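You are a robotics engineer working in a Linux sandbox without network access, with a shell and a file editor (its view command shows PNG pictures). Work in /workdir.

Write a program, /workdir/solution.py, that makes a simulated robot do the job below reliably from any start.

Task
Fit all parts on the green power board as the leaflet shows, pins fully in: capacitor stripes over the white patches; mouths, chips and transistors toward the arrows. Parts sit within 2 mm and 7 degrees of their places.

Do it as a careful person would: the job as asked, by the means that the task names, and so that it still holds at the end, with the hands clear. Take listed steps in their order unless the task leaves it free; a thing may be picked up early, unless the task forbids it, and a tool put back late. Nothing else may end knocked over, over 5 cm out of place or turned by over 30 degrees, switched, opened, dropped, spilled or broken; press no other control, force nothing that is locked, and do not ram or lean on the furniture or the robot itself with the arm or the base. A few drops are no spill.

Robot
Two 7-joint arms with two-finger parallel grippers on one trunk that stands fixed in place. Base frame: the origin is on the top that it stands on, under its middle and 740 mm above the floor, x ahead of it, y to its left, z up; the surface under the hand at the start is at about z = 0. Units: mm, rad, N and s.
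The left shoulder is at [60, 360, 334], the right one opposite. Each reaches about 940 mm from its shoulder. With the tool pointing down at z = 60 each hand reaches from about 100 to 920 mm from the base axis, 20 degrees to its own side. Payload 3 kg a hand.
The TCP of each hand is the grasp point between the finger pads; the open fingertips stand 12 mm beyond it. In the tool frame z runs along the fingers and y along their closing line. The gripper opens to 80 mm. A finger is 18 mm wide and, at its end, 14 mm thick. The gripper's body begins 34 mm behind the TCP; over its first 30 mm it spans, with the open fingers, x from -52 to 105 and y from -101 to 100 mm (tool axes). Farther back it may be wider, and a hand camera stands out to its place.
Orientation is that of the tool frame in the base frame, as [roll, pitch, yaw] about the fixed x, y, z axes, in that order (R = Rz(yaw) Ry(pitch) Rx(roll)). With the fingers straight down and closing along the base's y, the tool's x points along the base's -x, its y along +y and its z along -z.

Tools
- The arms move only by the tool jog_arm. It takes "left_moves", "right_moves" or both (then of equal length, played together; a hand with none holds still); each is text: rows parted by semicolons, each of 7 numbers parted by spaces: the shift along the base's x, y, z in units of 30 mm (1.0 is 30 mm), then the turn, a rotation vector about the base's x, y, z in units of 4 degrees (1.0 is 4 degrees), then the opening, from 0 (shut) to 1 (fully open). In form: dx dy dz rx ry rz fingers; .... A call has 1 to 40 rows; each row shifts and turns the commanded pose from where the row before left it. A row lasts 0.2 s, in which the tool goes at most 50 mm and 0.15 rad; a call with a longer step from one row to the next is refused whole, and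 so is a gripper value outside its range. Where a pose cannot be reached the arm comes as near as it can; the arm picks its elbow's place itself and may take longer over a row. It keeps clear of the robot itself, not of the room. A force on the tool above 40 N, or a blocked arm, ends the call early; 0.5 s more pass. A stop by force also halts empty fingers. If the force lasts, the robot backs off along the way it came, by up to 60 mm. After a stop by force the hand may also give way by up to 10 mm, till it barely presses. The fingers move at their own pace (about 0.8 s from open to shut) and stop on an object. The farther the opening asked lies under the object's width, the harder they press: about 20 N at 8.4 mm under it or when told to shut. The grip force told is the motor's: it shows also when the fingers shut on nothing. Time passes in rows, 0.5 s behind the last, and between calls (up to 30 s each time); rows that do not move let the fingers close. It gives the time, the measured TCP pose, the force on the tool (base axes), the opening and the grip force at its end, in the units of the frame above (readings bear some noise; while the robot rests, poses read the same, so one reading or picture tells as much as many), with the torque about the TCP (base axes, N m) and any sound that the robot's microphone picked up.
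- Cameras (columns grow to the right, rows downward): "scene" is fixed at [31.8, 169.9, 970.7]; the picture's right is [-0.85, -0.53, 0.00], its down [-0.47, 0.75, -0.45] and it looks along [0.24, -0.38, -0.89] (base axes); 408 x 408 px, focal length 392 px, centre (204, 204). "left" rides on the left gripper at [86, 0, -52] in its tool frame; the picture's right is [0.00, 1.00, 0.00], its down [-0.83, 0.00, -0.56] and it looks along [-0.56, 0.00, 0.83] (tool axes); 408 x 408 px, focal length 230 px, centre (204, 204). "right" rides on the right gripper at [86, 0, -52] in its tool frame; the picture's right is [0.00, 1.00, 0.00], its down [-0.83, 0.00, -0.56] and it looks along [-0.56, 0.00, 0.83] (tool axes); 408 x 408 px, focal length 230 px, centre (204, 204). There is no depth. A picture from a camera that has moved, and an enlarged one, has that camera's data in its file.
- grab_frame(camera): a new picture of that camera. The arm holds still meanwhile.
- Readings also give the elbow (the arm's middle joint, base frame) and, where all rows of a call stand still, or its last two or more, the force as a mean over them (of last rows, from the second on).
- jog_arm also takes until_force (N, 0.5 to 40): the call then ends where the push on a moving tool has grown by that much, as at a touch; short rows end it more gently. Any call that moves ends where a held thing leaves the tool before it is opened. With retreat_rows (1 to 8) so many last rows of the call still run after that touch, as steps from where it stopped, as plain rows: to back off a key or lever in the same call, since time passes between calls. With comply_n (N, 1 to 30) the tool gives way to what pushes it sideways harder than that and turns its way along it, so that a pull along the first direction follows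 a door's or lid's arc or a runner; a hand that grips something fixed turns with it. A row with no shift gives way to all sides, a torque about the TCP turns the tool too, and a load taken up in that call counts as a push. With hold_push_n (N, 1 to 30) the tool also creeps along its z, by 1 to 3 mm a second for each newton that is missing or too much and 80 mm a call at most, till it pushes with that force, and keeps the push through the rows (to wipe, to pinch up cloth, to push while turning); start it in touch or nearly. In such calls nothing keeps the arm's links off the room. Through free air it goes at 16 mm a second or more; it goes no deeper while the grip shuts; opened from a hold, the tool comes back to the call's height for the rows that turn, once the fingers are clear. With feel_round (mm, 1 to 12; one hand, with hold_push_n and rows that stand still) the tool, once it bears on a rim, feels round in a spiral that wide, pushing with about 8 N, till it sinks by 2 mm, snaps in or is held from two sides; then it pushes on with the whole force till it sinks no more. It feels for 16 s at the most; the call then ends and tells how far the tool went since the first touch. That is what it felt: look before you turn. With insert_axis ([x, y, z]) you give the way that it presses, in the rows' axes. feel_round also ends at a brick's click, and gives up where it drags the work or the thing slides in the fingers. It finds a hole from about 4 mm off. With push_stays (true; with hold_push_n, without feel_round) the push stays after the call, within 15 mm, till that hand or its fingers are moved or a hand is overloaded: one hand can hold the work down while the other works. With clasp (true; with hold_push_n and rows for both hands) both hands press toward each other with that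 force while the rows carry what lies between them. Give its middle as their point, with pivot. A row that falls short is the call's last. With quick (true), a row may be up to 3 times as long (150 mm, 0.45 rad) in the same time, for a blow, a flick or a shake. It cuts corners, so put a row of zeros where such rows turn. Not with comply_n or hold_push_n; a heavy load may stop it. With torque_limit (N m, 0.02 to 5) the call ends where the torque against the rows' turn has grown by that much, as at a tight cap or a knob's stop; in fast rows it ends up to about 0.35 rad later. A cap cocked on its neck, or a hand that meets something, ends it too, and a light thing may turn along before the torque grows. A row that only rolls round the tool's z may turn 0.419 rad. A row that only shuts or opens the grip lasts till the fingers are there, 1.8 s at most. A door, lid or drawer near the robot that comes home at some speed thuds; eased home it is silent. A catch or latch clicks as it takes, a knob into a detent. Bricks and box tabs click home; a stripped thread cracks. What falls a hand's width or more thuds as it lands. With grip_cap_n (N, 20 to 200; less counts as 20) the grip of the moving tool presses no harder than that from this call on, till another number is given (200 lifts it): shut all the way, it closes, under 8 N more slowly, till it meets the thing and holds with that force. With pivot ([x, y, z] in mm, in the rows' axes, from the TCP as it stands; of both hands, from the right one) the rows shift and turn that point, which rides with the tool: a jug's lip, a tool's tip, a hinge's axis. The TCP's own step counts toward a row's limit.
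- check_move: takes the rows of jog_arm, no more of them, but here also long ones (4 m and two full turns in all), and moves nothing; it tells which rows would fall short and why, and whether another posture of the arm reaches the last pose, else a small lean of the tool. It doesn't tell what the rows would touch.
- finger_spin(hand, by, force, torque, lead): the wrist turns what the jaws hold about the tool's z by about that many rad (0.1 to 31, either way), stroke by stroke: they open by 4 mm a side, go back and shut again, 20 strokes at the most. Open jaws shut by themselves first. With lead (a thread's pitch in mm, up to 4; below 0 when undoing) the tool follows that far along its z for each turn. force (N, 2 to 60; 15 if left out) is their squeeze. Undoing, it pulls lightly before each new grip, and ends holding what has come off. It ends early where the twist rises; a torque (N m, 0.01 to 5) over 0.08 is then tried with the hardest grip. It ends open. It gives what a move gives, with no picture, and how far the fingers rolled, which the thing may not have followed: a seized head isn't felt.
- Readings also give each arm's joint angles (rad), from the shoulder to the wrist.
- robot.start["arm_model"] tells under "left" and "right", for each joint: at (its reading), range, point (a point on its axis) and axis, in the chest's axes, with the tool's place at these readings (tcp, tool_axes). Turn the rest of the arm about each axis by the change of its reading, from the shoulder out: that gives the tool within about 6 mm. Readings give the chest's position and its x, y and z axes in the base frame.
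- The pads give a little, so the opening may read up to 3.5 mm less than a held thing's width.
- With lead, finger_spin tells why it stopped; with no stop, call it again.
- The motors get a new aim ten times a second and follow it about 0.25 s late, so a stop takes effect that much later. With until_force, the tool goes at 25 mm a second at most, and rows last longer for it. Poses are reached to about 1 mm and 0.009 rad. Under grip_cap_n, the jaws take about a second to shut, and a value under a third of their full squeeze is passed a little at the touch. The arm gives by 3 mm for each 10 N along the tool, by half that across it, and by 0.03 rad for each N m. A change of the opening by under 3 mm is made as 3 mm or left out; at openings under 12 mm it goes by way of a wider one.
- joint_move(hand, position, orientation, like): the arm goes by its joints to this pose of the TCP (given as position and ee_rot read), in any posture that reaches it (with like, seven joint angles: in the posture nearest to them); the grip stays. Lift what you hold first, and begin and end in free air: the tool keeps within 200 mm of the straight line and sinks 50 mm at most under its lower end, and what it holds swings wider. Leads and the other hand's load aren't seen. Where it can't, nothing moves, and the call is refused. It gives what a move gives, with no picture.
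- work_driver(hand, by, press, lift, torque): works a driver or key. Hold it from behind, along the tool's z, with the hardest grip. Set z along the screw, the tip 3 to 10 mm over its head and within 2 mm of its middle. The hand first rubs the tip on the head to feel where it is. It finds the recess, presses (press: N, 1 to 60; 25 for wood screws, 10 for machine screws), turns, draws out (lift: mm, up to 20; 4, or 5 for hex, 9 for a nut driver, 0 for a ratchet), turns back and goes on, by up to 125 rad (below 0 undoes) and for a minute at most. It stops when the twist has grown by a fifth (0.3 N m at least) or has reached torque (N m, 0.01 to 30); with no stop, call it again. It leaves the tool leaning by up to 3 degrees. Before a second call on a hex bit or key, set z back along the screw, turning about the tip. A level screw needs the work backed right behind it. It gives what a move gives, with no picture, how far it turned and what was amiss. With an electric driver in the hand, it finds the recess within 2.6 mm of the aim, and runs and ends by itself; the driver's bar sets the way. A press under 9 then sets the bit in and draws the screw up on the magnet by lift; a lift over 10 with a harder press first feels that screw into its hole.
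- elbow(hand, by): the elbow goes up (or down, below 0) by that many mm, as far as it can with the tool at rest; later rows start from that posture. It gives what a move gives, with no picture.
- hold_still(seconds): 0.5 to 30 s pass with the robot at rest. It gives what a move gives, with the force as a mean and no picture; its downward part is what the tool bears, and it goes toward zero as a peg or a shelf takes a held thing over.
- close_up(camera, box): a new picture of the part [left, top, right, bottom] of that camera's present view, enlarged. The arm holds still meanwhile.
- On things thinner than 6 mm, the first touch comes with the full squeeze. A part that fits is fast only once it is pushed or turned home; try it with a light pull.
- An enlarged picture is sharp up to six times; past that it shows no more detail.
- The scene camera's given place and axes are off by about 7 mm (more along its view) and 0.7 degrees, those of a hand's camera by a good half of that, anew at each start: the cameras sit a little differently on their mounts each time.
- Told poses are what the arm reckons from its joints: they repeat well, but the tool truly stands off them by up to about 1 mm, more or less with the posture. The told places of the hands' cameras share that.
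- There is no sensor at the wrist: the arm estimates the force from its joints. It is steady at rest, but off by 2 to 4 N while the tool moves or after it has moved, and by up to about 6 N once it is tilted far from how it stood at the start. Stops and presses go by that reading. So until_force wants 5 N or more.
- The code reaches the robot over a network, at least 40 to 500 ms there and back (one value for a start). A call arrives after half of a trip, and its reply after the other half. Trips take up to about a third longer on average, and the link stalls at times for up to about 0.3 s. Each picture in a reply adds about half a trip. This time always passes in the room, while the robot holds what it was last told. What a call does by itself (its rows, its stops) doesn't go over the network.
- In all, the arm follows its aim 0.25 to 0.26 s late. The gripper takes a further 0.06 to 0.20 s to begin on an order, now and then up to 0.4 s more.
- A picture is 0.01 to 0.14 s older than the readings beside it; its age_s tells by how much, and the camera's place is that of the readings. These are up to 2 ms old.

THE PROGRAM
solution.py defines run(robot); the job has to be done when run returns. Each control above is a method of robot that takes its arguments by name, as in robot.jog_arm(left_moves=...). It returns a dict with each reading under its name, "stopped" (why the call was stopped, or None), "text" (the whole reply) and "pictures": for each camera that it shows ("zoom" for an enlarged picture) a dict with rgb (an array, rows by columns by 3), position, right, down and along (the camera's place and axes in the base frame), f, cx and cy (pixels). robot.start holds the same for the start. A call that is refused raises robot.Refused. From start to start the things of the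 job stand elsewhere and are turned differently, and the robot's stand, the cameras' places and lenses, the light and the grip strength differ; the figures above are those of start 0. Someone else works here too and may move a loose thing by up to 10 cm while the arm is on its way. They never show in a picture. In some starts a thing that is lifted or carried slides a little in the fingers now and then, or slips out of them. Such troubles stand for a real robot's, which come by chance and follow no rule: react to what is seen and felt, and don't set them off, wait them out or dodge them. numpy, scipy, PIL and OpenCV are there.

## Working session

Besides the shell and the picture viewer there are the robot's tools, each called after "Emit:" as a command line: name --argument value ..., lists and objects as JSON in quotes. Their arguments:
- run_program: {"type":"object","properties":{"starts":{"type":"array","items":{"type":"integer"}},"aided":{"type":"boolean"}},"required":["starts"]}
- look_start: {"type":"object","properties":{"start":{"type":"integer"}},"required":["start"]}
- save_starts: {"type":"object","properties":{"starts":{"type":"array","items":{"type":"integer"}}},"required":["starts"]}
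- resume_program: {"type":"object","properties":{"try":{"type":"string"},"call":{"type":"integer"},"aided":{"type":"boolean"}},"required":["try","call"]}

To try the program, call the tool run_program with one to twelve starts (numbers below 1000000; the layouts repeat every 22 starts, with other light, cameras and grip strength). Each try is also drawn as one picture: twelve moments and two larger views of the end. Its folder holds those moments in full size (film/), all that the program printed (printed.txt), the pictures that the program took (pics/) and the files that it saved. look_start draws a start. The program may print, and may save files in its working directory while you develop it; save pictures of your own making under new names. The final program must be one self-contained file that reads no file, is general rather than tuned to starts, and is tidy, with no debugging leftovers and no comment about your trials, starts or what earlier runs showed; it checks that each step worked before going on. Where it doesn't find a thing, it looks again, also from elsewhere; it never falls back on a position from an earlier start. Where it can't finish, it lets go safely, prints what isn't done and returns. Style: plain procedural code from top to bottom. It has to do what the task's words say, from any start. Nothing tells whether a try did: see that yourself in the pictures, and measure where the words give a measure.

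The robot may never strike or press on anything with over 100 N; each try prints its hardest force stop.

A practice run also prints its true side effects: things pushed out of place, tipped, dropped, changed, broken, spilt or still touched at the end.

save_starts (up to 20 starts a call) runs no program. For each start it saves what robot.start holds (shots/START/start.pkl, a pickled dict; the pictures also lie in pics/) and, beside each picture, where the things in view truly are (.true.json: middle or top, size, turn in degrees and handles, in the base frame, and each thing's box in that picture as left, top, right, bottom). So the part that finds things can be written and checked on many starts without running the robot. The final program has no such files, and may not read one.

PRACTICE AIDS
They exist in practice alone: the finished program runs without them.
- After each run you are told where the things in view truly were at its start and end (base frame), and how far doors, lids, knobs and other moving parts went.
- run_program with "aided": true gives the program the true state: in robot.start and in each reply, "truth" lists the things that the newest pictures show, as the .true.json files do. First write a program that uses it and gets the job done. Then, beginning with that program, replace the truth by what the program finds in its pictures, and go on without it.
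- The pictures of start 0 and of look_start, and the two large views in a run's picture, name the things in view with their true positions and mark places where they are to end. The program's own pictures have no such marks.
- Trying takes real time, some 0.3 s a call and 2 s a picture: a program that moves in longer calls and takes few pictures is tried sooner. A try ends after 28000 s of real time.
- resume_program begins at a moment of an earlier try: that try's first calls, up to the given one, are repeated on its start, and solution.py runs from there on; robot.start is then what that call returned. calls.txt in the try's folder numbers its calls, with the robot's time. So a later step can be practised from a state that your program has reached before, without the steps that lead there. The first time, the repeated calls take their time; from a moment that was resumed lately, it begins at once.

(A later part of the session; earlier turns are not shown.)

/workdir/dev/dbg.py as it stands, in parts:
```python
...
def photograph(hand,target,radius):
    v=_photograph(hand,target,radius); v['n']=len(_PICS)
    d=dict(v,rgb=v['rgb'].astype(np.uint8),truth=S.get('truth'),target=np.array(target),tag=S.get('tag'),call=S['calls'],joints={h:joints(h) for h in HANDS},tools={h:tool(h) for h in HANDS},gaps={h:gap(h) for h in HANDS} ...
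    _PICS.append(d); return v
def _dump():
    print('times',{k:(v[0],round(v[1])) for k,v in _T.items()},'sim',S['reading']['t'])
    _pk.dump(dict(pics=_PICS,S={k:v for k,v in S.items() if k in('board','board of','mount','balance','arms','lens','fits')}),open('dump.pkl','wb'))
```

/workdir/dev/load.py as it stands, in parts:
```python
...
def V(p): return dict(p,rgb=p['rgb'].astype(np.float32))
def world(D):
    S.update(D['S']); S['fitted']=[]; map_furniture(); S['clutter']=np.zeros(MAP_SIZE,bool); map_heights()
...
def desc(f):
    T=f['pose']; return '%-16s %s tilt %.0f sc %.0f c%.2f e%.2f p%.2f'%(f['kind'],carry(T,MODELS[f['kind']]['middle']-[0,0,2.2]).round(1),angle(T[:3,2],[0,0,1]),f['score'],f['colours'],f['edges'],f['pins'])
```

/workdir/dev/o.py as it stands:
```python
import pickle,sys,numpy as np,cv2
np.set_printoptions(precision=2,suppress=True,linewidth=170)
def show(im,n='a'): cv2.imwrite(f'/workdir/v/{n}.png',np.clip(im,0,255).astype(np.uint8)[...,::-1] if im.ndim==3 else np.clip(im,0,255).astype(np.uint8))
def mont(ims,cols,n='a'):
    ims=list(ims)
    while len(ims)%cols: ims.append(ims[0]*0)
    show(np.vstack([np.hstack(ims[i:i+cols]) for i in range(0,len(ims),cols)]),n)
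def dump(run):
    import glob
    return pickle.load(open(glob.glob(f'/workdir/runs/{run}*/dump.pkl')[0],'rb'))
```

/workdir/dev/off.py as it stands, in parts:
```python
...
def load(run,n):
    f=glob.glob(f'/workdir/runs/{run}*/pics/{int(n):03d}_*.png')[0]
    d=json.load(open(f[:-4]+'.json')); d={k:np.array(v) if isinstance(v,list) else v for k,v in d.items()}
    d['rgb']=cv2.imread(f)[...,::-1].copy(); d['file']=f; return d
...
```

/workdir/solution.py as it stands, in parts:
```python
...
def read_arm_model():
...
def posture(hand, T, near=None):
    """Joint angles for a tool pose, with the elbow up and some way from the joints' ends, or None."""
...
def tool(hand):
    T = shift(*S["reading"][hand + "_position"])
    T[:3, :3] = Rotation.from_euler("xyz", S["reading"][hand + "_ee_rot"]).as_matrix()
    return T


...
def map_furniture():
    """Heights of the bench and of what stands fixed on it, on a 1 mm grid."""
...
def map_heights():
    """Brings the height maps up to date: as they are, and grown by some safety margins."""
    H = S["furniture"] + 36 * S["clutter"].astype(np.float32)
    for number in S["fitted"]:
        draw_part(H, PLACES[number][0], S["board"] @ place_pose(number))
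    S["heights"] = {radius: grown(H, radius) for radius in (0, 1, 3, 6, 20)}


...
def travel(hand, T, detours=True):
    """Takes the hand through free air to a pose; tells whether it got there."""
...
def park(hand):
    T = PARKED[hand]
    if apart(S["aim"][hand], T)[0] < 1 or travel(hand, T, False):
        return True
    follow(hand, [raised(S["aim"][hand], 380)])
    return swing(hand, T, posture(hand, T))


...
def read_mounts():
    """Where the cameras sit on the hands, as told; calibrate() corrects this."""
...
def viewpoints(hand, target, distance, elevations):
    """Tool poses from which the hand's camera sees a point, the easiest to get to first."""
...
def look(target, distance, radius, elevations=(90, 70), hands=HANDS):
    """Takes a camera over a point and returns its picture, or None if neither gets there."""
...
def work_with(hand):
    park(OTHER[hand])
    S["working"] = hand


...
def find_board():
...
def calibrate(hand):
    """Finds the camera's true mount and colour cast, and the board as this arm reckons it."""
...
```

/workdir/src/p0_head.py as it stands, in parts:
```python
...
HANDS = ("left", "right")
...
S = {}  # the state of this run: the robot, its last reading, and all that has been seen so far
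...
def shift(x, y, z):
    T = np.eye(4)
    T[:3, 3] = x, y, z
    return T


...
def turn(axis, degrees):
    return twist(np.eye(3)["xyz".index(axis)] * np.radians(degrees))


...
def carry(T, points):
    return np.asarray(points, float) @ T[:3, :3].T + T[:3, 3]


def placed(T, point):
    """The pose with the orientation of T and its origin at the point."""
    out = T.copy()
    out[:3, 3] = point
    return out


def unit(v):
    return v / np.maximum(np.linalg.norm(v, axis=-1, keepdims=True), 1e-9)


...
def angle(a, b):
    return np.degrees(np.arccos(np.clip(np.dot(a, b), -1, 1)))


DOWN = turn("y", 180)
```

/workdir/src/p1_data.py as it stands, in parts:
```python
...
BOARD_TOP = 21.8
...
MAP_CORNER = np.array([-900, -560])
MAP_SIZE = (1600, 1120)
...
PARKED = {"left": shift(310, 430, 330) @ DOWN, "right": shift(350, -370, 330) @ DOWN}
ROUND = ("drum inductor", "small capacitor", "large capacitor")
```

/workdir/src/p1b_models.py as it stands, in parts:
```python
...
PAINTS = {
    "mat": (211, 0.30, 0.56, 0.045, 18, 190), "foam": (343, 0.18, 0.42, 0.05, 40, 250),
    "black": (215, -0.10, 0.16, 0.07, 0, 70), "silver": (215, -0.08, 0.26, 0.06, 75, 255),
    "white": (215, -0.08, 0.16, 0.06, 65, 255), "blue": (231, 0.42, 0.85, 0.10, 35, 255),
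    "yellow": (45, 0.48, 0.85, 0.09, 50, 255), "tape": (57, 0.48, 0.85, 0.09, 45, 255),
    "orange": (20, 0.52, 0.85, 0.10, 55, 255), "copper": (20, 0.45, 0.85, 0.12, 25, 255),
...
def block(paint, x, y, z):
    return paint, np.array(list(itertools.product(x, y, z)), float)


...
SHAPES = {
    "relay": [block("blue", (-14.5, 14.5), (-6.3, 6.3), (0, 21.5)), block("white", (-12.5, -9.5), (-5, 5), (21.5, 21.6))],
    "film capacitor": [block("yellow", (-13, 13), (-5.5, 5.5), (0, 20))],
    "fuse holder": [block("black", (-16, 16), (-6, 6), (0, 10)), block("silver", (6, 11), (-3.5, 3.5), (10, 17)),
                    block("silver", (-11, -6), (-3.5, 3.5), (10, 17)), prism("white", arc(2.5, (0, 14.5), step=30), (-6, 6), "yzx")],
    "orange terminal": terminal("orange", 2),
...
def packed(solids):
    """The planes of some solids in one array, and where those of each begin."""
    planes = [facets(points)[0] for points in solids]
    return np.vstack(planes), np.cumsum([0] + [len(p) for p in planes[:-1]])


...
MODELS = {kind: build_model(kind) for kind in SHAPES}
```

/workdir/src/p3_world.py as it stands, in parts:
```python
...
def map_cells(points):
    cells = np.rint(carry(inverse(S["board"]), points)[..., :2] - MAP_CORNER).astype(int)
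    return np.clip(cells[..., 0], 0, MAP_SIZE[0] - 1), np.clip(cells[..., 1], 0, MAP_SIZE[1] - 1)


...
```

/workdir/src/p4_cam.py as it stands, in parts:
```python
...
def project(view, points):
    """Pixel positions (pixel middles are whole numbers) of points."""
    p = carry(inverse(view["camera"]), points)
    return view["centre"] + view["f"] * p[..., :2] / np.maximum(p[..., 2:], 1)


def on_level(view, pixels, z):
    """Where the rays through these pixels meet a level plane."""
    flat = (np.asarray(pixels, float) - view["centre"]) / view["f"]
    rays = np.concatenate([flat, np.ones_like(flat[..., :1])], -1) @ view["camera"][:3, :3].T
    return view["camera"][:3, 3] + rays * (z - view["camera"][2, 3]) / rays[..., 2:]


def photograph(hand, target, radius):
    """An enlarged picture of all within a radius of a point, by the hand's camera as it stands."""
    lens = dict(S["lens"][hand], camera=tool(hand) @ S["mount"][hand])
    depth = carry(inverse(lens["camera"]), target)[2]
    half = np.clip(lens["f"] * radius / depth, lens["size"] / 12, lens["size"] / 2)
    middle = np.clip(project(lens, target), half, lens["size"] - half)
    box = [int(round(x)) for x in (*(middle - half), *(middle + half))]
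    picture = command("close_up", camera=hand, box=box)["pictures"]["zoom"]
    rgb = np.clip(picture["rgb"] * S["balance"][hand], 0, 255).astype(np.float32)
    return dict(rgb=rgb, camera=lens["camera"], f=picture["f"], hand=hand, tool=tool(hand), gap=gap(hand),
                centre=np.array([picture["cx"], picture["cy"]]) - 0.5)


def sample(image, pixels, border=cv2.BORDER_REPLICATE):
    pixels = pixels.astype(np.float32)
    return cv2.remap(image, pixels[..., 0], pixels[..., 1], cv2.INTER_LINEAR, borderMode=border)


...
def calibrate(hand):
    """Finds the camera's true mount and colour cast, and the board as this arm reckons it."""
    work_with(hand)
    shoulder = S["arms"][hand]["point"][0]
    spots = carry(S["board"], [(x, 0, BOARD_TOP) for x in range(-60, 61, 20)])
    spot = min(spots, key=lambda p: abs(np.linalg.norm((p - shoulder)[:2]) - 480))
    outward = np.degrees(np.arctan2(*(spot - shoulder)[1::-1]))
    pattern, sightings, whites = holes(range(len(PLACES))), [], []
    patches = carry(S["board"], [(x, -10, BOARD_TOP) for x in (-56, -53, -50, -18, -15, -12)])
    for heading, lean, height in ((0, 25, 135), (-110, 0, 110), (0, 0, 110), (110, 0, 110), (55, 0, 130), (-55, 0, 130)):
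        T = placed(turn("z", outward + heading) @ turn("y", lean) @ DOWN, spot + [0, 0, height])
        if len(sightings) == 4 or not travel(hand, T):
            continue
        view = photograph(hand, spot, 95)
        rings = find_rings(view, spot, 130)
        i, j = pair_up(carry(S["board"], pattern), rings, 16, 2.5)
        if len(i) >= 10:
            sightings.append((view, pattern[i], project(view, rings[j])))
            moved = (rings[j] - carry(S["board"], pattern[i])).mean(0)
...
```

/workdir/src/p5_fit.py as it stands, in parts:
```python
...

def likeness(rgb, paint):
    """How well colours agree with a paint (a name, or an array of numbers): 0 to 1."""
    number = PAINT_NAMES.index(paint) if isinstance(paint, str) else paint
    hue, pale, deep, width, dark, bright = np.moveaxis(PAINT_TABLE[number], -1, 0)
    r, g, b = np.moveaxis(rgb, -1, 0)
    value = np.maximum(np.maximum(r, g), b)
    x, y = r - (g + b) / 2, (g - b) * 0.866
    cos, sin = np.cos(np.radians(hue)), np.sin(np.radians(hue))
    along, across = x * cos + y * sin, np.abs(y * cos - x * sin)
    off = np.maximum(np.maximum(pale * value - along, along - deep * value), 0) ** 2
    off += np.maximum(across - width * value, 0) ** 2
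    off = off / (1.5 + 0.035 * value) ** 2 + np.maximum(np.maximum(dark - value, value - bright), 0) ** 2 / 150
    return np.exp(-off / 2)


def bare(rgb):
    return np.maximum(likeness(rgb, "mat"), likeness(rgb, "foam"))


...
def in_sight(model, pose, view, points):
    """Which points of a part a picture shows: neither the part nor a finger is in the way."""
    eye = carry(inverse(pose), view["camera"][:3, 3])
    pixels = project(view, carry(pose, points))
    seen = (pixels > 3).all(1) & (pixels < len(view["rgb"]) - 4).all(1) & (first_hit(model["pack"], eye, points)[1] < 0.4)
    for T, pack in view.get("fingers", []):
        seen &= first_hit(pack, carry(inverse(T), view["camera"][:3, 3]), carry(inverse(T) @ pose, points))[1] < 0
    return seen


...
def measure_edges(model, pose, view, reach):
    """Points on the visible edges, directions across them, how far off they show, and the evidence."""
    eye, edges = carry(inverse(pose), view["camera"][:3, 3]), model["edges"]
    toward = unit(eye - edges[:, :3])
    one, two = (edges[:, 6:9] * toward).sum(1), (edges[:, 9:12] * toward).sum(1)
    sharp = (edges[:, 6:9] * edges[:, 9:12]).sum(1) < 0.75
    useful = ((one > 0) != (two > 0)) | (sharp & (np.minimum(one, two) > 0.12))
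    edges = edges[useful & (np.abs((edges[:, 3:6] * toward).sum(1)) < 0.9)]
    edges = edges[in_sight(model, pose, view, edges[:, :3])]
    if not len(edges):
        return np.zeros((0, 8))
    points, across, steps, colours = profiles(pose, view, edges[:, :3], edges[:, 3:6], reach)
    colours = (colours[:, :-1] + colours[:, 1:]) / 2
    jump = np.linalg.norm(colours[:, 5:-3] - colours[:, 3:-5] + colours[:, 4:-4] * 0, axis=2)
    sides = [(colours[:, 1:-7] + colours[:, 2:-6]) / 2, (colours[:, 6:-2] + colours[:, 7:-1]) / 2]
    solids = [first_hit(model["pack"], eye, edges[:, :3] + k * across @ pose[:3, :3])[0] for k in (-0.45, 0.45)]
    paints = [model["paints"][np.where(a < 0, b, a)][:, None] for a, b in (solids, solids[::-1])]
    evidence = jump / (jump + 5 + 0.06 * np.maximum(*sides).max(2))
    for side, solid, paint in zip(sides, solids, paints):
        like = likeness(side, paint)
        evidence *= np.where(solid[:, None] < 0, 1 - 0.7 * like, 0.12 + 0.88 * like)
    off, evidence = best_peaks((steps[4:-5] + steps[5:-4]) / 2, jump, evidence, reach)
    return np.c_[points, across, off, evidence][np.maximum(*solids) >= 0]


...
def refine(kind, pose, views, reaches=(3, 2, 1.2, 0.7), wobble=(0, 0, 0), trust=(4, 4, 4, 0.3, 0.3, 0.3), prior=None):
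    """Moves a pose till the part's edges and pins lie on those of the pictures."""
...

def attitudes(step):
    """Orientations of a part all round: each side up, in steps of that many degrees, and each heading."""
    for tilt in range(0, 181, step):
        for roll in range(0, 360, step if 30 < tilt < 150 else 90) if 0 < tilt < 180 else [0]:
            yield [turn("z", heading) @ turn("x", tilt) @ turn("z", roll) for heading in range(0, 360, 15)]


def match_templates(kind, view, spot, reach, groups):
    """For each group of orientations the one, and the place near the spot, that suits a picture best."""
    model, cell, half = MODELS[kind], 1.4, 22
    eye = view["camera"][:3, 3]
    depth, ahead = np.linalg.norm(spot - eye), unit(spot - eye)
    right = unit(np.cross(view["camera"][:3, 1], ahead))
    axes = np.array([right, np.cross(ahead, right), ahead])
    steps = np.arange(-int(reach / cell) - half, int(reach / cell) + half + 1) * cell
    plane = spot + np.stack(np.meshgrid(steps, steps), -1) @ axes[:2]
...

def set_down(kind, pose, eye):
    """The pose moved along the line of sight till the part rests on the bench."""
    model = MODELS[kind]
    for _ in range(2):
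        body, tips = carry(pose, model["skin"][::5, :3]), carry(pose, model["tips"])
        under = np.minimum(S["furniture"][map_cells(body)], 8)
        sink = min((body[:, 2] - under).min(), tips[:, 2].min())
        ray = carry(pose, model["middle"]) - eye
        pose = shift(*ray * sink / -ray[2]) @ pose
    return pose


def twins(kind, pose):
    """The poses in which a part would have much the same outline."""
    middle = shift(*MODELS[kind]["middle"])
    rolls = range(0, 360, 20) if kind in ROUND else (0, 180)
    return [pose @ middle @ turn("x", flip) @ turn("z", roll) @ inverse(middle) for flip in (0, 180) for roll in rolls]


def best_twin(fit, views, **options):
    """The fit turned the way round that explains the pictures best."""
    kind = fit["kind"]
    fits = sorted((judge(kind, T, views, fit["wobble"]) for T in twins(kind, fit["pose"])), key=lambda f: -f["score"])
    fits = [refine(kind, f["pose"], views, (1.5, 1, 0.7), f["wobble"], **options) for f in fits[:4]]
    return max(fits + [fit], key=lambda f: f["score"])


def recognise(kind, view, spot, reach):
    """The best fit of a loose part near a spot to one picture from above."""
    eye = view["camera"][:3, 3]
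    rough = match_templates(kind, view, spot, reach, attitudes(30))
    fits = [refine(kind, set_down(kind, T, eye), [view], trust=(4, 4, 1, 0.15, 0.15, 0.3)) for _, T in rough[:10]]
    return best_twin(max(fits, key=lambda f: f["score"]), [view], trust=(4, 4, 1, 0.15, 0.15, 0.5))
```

View /workdir/v/a.png

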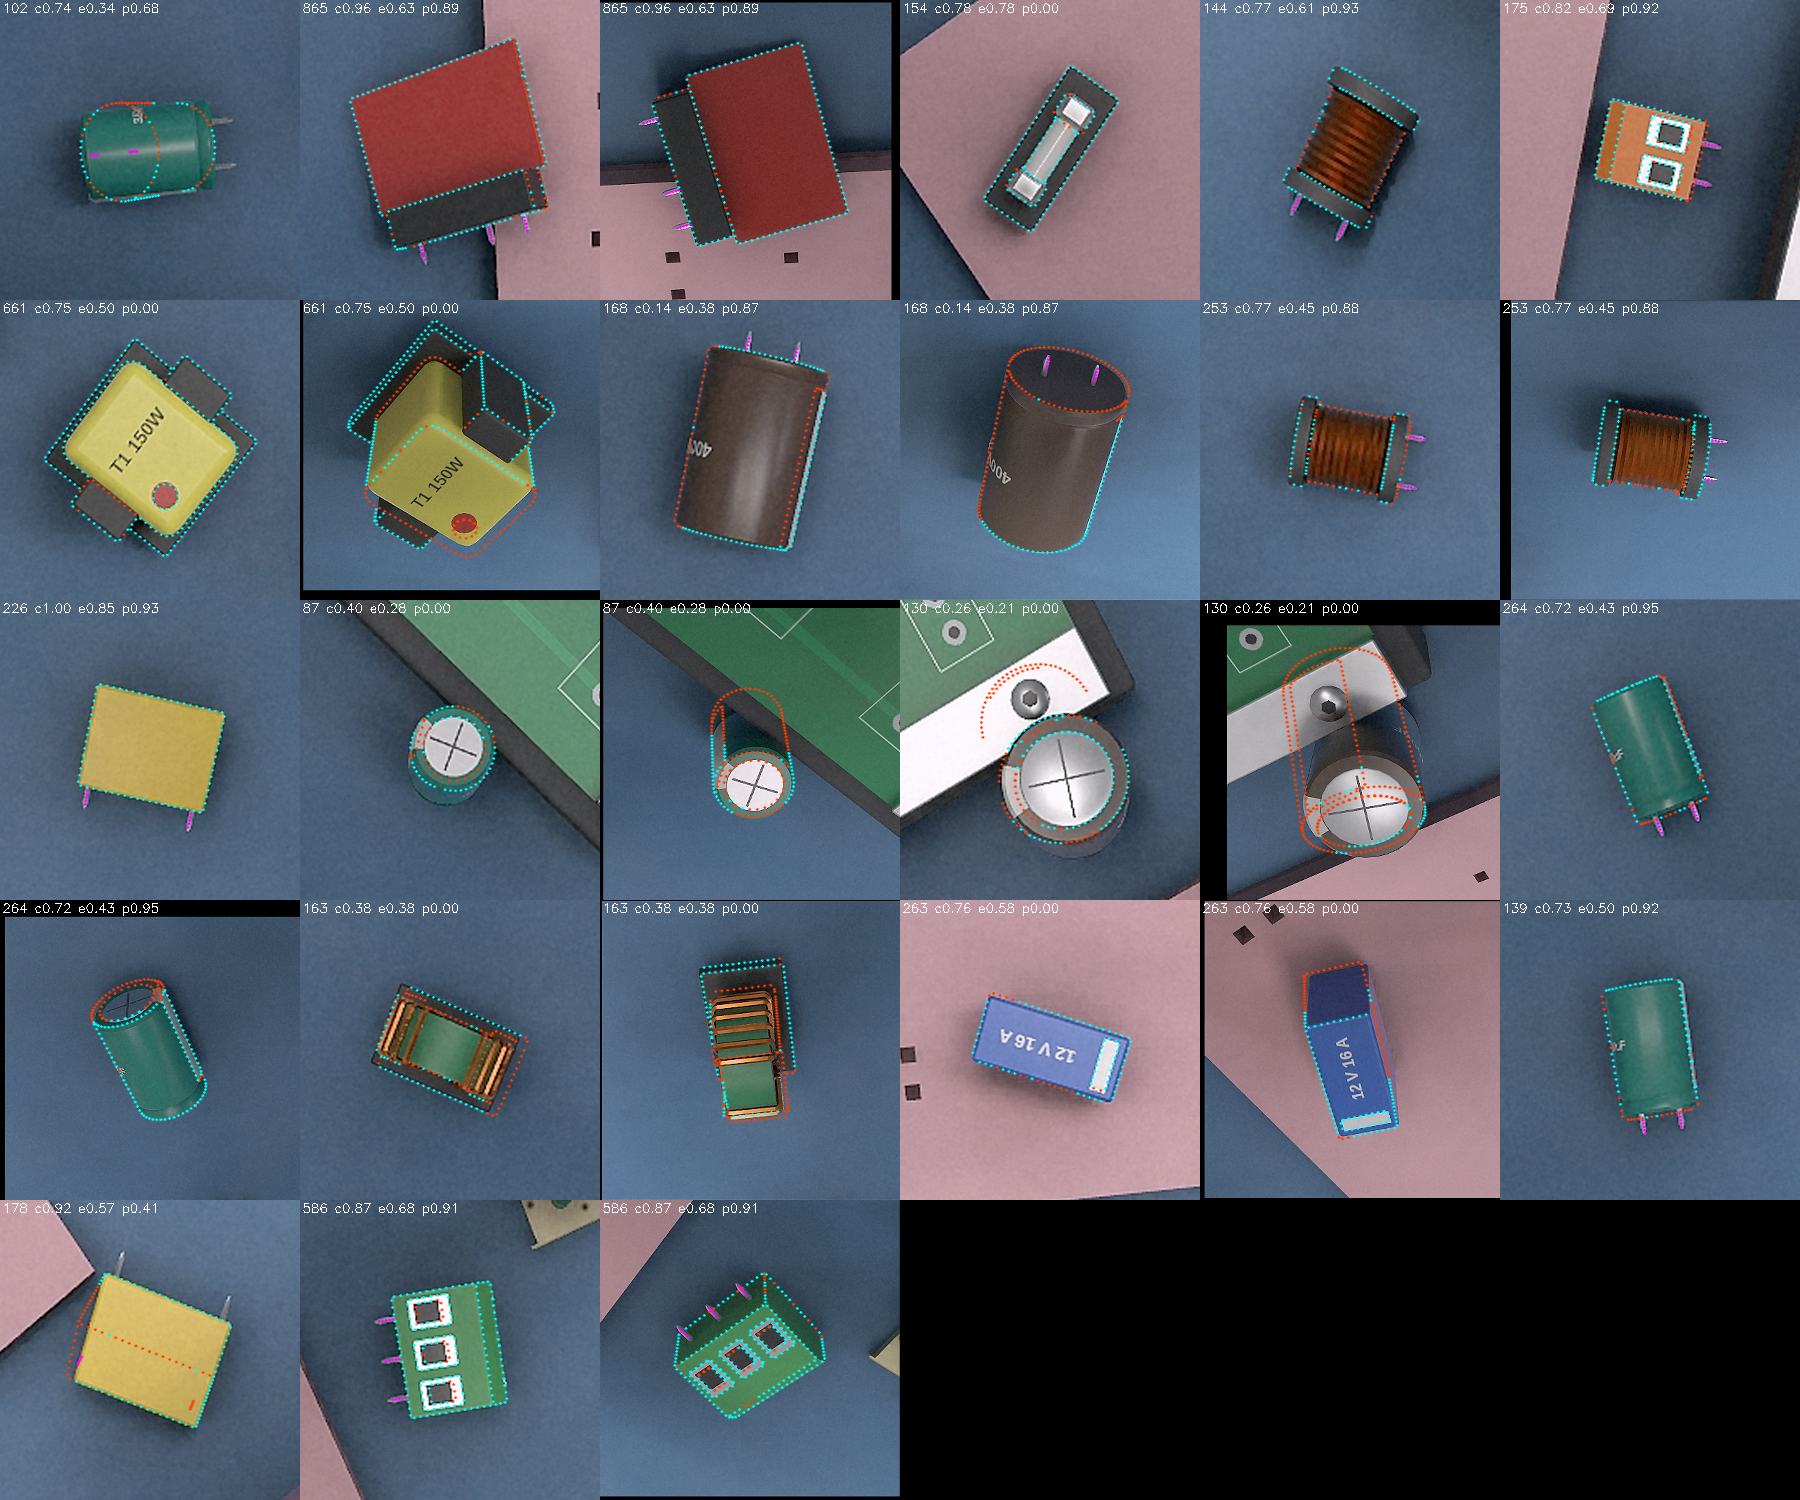

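```bash
cd /workdir && python - <<'E'
import re
s=open('src/p5_fit.py').read()
s=s.replace('view.get("fingers", [])','view["blinds"]').replace("neither the part nor a finger is in the way","neither the part itself nor a blind is in the way")
s=s.replace(" + colours[:, 4:-4] * 0","")
a=s.index('def attitudes(step)'); b=s.index('def match_templates')
s=s[:a]+'''def attitudes(tilts, step):
    """Orientations of a part: a group with all headings for each side that may be up."""
    return [[turn("z", heading) @ turn("x", tilt) @ turn("z", roll) for heading in range(0, 360, 15)] for tilt in tilts
            for roll in (range(0, 360, step) if 0 < tilt < 180 else [0])]


RESTING = attitudes((0, 90, 180), 90)
LEANING = attitudes((20, 45, 70, 115, 150), 45)


'''+s[b:]
a=s.index('def set_down'); b=s.index('def twins')
s=s[:a]+'''def set_down(kind, pose, eye):
    """The pose moved along the line of sight till the part rests on the bench."""
    model = MODELS[kind]
    for _ in range(2):
        body, tips, middle = (carry(pose, p) for p in (model["skin"][::5, :3], model["tips"], model["middle"]))
        level = S["furniture"][map_cells(middle)]
        under = np.minimum(S["furniture"][map_cells(body)], level if 8 < level < 30 else 8)
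        sink = min(np.percentile(body[:, 2] - under, 1), tips[:, 2].min() - (level if 8 < level < 30 else 0))
        pose = shift(*(middle - eye) * sink / (eye - middle)[2]) @ pose
    return pose


def rests(fit):
    """Whether a pose is one in which the part stays by itself on a level top."""
    up = fit["pose"][2, :3]
    return np.abs(up).max() > 0.98 or fit["kind"] in ROUND and abs(up[2]) < 0.15


def merit(fit):
    return fit["score"] * (1 if rests(fit) else 0.85)


'''+s[b:]
a=s.index('def recognise')
s=s[:a]+'''def recognise(kind, view, spot, reach):
    """The likeliest fits of a loose part near a spot to one picture from above, the best first."""
    eye, fits = view["camera"][:3, 3], []
    for groups, count in ((RESTING, 4), (LEANING, 8)):
        rough = match_templates(kind, view, spot, reach, groups)[:count]
        some = [refine(kind, set_down(kind, T, eye), [view], trust=ON_BENCH) for _, T in rough]
        fits += [best_twin(f, [view], trust=ON_BENCH) for f in sorted(some, key=lambda f: -f["score"])[:2]]
    return sorted(fits, key=merit, reverse=True)
'''
s=s.replace('''def likeness(rgb''','''ON_BENCH = (4, 4, 0.5, 0.05, 0.05, 0.3)  # how far a first guess of a loose part's pose is trusted


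def likeness(rgb''',1)
open('src/p5_fit.py','w').write(s)
s=open('src/p4_cam.py').read()
s=s.replace('''centre=np.array([picture["cx"], picture["cy"]]) - 0.5)''','''centre=np.array([picture["cx"], picture["cy"]]) - 0.5, blinds=[(S["board"], CARRIER)] if "board" in S else [])''')
a=s.index('    spots = carry(S["board"], [(x, 0'); b=s.index('    pattern, sightings')
s=s[:a]+'''    spots = carry(S["board"], list(itertools.product(range(-60, 61, 20), (-15, 0, 15), [BOARD_TOP])))
    spot = min(spots, key=lambda p: abs(np.linalg.norm((p - shoulder)[:2]) - 480))
    outward = np.degrees(np.arctan2(*(spot - shoulder)[1::-1]))
    stand = carry(placed(turn("z", outward), spot), [np.clip(400 - np.linalg.norm((spot - shoulder)[:2]), 0, 55), 0, 0])
'''+s[b:]
s=s.replace("@ DOWN, spot + [0, 0, height])","@ DOWN, stand + [0, 0, height])")
open('src/p4_cam.py','w').write(s)
s=open('src/p1b_models.py').read()
s+='CARRIER = packed([block("black", (-139, 139), (-74, 74), (0, BOARD_TOP - 0.5))[1]])\n'
open('src/p1b_models.py','w').write(s)
E
cat > src/p6_survey.py <<'E'

# ---------------------------------------------------------------- looking for the loose parts

SURVEY = [(-390, -160), (-390, 150), (-130, 150), (-130, -160), (130, -160), (130, 150), (390, 150), (390, -160)]


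def pixel_grid(view):
    return np.stack(np.meshgrid(*[np.arange(len(view["rgb"]))] * 2), -1)


def open_bench(view, lowest=10):
    """The pixels of a picture in which no furniture of at least this height hides the bench."""
    pixels = pixel_grid(view)
    return ~np.any([S["furniture"][map_cells(on_level(view, pixels, z))] > z for z in (lowest, 20, 45, 75, 100, 128, 180)
                    if z >= lowest], axis=0)


def things_in(view):
    """The pixels that show neither mat nor foam, without specks, seams and the holes in the foam."""
    scale = view["f"] / view["camera"][2, 3]
    mask = (bare(cv2.GaussianBlur(view["rgb"], (0, 0), 0.5 * scale)) < 0.25).astype(np.uint8)
    return cv2.morphologyEx(mask, cv2.MORPH_OPEN, disc(2.8 * scale)) > 0


def disc(radius):
    return cv2.getStructuringElement(cv2.MORPH_ELLIPSE, (2 * int(round(radius)) + 1,) * 2)


def note_clutter(view, without=None):
    """Enters in the map where a picture shows loose things, leaving out the part of one fit."""
    things, usable = things_in(view), open_bench(view)
    if without:
        outline = project(view, carry(without["pose"], MODELS[without["kind"]]["corners"]))
        own = cv2.fillConvexPoly(np.zeros(things.shape, np.uint8), cv2.convexHull(np.rint(outline).astype(np.int32)), 1)
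        things &= cv2.dilate(own, disc(3 * view["f"] / view["camera"][2, 3])) == 0
    i, j = map_cells(on_level(view, [(0, 0), (0, 407), (407, 0), (407, 407)], 0))
    i, j = np.meshgrid(np.arange(i.min(), i.max() + 1), np.arange(j.min(), j.max() + 1), indexing="ij")
    pixels = project(view, carry(S["board"], np.stack([i + MAP_CORNER[0], j + MAP_CORNER[1], np.full_like(i, 8)], -1)))
    seen = sample(usable.astype(np.uint8), pixels, cv2.BORDER_CONSTANT) > 0
    S["clutter"][i[seen], j[seen]] = sample(things.astype(np.uint8), pixels)[seen] > 0


def spot_parts(view, kinds):
    """Rough fits of all parts of these kinds that a picture from far above may show."""
    scale = view["f"] / view["camera"][2, 3]
    things = things_in(view).astype(np.uint8)
    things[cv2.dilate(cv2.morphologyEx(things, cv2.MORPH_OPEN, disc(24 * scale)), disc(scale)) > 0] = 0
    things *= open_bench(view)
    density = cv2.GaussianBlur(things.astype(np.float32), (0, 0), 5 * scale)
    peaks = np.argwhere((density > 0.45) & (density == cv2.dilate(density, disc(12 * scale))))[:, ::-1]
    areas = {paint: cv2.boxFilter(likeness(view["rgb"], paint) * things, -1, (int(40 * scale),) * 2) * 1600 for paint in PAINTS}
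    fits, done = [], []
    for pixel in peaks:
        spot = on_level(view, pixel, 12)
        if any(np.linalg.norm(spot - other) < 10 for other in done):
            continue
        done.append(spot)
        for kind in kinds:
            if any(areas[paint][pixel[1], pixel[0]] > least for paint, least in MARKS[kind]):
                rough = match_templates(kind, view, spot, 14, RESTING)[:2]
                tries = [refine(kind, set_down(kind, T, view["camera"][:3, 3]), [view], (3, 2), trust=ON_BENCH) for _, T in rough]
                fits.append(max(tries, key=lambda f: f["score"]))
    return [f for f in fits if f["colours"] > 0.1]


def middle_of(fit):
    return carry(fit["pose"], MODELS[fit["kind"]]["middle"])


def quality(fit):
    return fit["colours"] + 2 * fit["edges"]


def sort_out(fits):
    """The fits, the best first, with a mark on those whose place a better one explains."""
    kept = []
    for fit in sorted(fits, key=lambda f: -f["score"]):
        near = [other for other in kept if np.linalg.norm((middle_of(fit) - middle_of(other))[:2]) < 14]
        if all(other["kind"] != fit["kind"] for other in near):
            kept.append(dict(fit, rival=bool(near)))
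    return sorted(kept, key=lambda f: f["rival"] - quality(f))
E
cat >> src/p1b_models.py <<'E'

# Of these paints a part shows at least so many square mm, however it lies.
MARKS = {
    "relay": [("blue", 90)], "film capacitor": [("yellow", 120)], "fuse holder": [("black", 100)],
    "orange terminal": [("orange", 60)], "green terminal": [("green", 90)], "drum inductor": [("copper", 60), ("black", 150)],
    "small capacitor": [("teal", 40)], "control card": [("red", 80)], "transformer": [("tape", 150)],
    "ring choke": [("copper", 30)], "large capacitor": [("brown", 90)], "heat sink": [("silver", 200)],
}
E
sed -i 's/^def V(p).*/def V(p): return dict(p,rgb=p["rgb"].astype(np.float32),blinds=p.get("blinds",[(S["board"],CARRIER)]))/' dev/load.py
cat > dev/t2.py <<'E'
exec(open('dev/load.py').read())
D=dump(sys.argv[1]); world(D); fits=[]; t=time.time(); ims=[]
for p in D['pics']:
    if p['tag']=='survey':
        v=V(p); note_clutter(v); fits+=[dict(f,v=v) for f in spot_parts(v,SHAPES)]
print(time.time()-t,len(fits))
for f in sort_out(fits):
    if not f['rival'] or '-a' in sys.argv: print(desc(f),'q%.2f'%quality(f),f['rival'])
show(np.dstack([S['clutter']*255,np.minimum(S['furniture']*8,160),S['clutter']*255])[300:,100:1050].transpose(1,0,2)[::-1])
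E
python dev/t2.py 011_start4
```

```text
16.818777322769165 57
heat sink        [ 177.4 -283.3    6.3] tilt 91 sc 409 c0.99 e0.72 p0.01 q2.44 False
heat sink        [513.5 -68.6   6.1] tilt 85 sc 395 c1.00 e0.56 p0.08 q2.13 False
film capacitor   [494.5 245.7   9.7] tilt 90 sc 158 c0.86 e0.62 p0.15 q2.10 False
film capacitor   [ 166.2 -133.5    5.2] tilt 89 sc 160 c0.87 e0.41 p0.00 q1.69 False
drum inductor    [267.3  14.1   9.5] tilt 91 sc 2 c0.88 e0.38 p0.00 q1.63 False
transformer      [ 488.6 -283.    17.8] tilt 0 sc 265 c0.69 e0.45 p0.00 q1.59 False
drum inductor    [ 444.7 -183.6    8.9] tilt 91 sc 115 c0.55 e0.52 p0.58 q1.59 False
heat sink        [-21.  298.3   6.5] tilt 89 sc 209 c1.00 e0.28 p0.00 q1.55 False
control card     [ 321.4 -533.5   12.2] tilt 99 sc 251 c0.68 e0.37 p0.51 q1.42 False
heat sink        [  57.7 -438.4   14.6] tilt 93 sc 346 c0.89 e0.26 p0.02 q1.41 False
small capacitor  [135.4 227.6   7.8] tilt 89 sc 115 c0.69 e0.34 p0.75 q1.37 False
drum inductor    [ 604.4 -398.     8.8] tilt 90 sc 99 c0.50 e0.41 p0.47 q1.33 False
fuse holder      [ -0.3 -44.5  10.7] tilt 179 sc 78 c0.86 e0.22 p0.00 q1.31 False
ring choke       [140.1 148.5  16.5] tilt 3 sc 48 c0.45 e0.40 p0.00 q1.26 False
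small capacitor  [400.8 -44.5  18.7] tilt 3 sc 51 c0.62 e0.29 p0.00 q1.20 False
small capacitor  [ 480.6 -564.1    7.9] tilt 90 sc 81 c0.72 e0.24 p0.01 q1.20 False
small capacitor  [144.9  82.1   8. ] tilt 92 sc 72 c0.57 e0.27 p0.00 q1.12 False
heat sink        [  56.7 -290.    14.5] tilt 91 sc 355 c0.96 e0.07 p0.17 q1.09 False
green terminal   [329.8 270.2   6.6] tilt 88 sc 100 c0.47 e0.31 p0.22 q1.09 False
relay            [445.5 174.2  16.6] tilt 1 sc 56 c0.31 e0.38 p0.00 q1.08 False
heat sink        [268.    4.1  31.7] tilt 94 sc 223 c0.60 e0.23 p0.01 q1.06 False
heat sink        [ 57.9 292.9  14.5] tilt 90 sc 338 c0.96 e0.05 p0.00 q1.05 False
orange terminal  [ 309.  -310.1   16. ] tilt 91 sc 44 c0.45 e0.28 p0.01 q1.01 False
heat sink        [ 0.9 43.7 17.1] tilt 92 sc 119 c0.73 e0.13 p0.13 q0.99 False
fuse holder      [-11.2  44.3   5.8] tilt 85 sc 36 c0.39 e0.15 p0.00 q0.69 False
ring choke       [ 609.6 -380.1   16.2] tilt 178 sc 11 c0.35 e0.11 p0.00 q0.57 False
heat sink        [440.2 309.9  20.1] tilt 176 sc 40 c0.29 e0.14 p0.43 q0.57 False
drum inductor    [-33.7  50.4   8.8] tilt 90 sc -1 c0.15 e0.08 p0.00 q0.31 False
```

View /workdir/v/a.png

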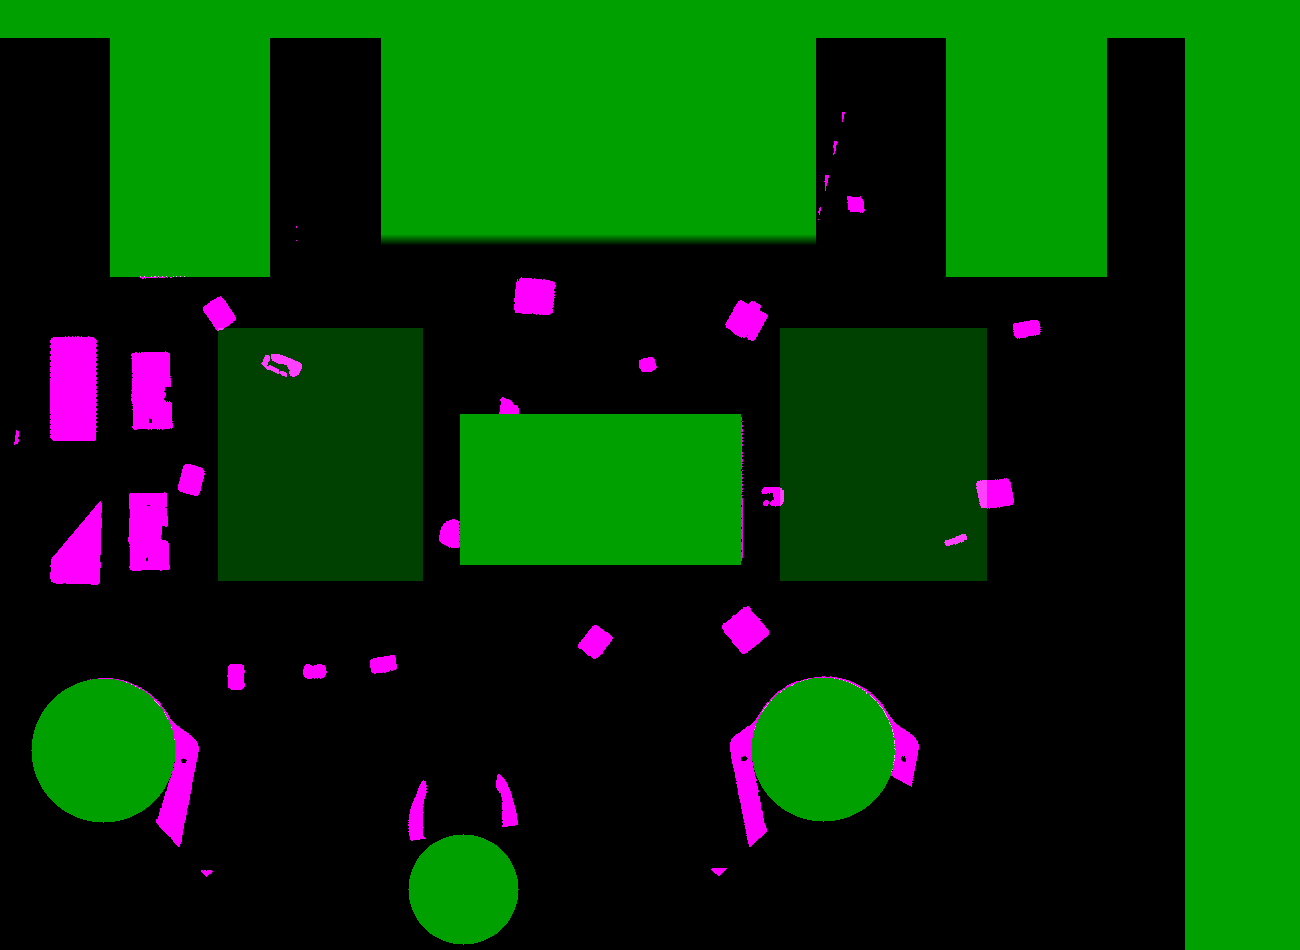

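```bash
cd /workdir && cat > dev/e2.py <<'E'
SILK=np.array([1.,1,1])
def run(robot):
    t=_t.time()
    S.update(robot=robot,reading=robot.start,working='right',fitted=[],held={h:None for h in HANDS}); read_arm_model(); read_mounts()
    S['board of']={}
    S['aim']={h:tool(h) for h in HANDS}; S['opening']={h:80 for h in HANDS}
    S['parked joints']={h:posture(h,PARKED[h]) for h in HANDS}
    try:
        [park(h) for h in HANDS]
        find_board()
        map_furniture(); S['clutter']=np.zeros(MAP_SIZE,bool); map_heights()
        for h in ('right','left'):
            m=S['mount'][h]; print(h,calibrate(h),S['board of'][h][:2,3],np.degrees(np.arctan2(*S['board of'][h][1::-1,0])).round(2),S['balance'][h])
        S['board']=S['board of']['right']; map_furniture(); map_heights()
        TT={}; fits=[]
        S['tag']='survey'
        for u,v in SURVEY:
            w=look(carry(S['board'],[u,v,0]),400,200)
            if w is None: print('no view',u,v); continue
            for x in S['truth']: TT[x['name'],tuple(x['centre'])]=x
            fits+=spot_parts(w,['heat sink'])
        L=[x for x in TT.values() if x['size'][0]<45 and x['name']!='heat sink']
        L+=[dict(name='heat sink',centre=middle_of(f).round().tolist(),tilt=-1) for f in sort_out(fits)[:2]]
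        L.sort(key=lambda x:x['centre'][1])
        for x in L:
            S['tag']=x
            c=np.array(x['centre'])
            w=look(c,220,70)
            if w is None: print('no top',x); continue
            hands=sorted(HANDS,key=lambda h:h!=w['hand']); got=[]
            for h in hands:
                for _,T in viewpoints(h,c,160,(54,)):
                    if len(got)<2 and all(angle(unit(T[:2,0]),g)>85 for g in got):
                        work_with(h)
                        if travel(h,T): photograph(h,c,34); got.append(unit(T[:2,0]))
                if got: break
            if not got: print('no side',x['name'])
    finally:
        _dump(); print('wall',_t.time()-t)
E
cat > build.sh <<'E'
#!/bin/bash
cd /workdir; cat src/p0_head.py src/p1_data.py src/p1b_models.py src/p[2-8]*.py "$@" > solution.py
E
chmod +x build.sh; ./build.sh dev/dbg.py dev/e2.py
```

```text
(no output)
```

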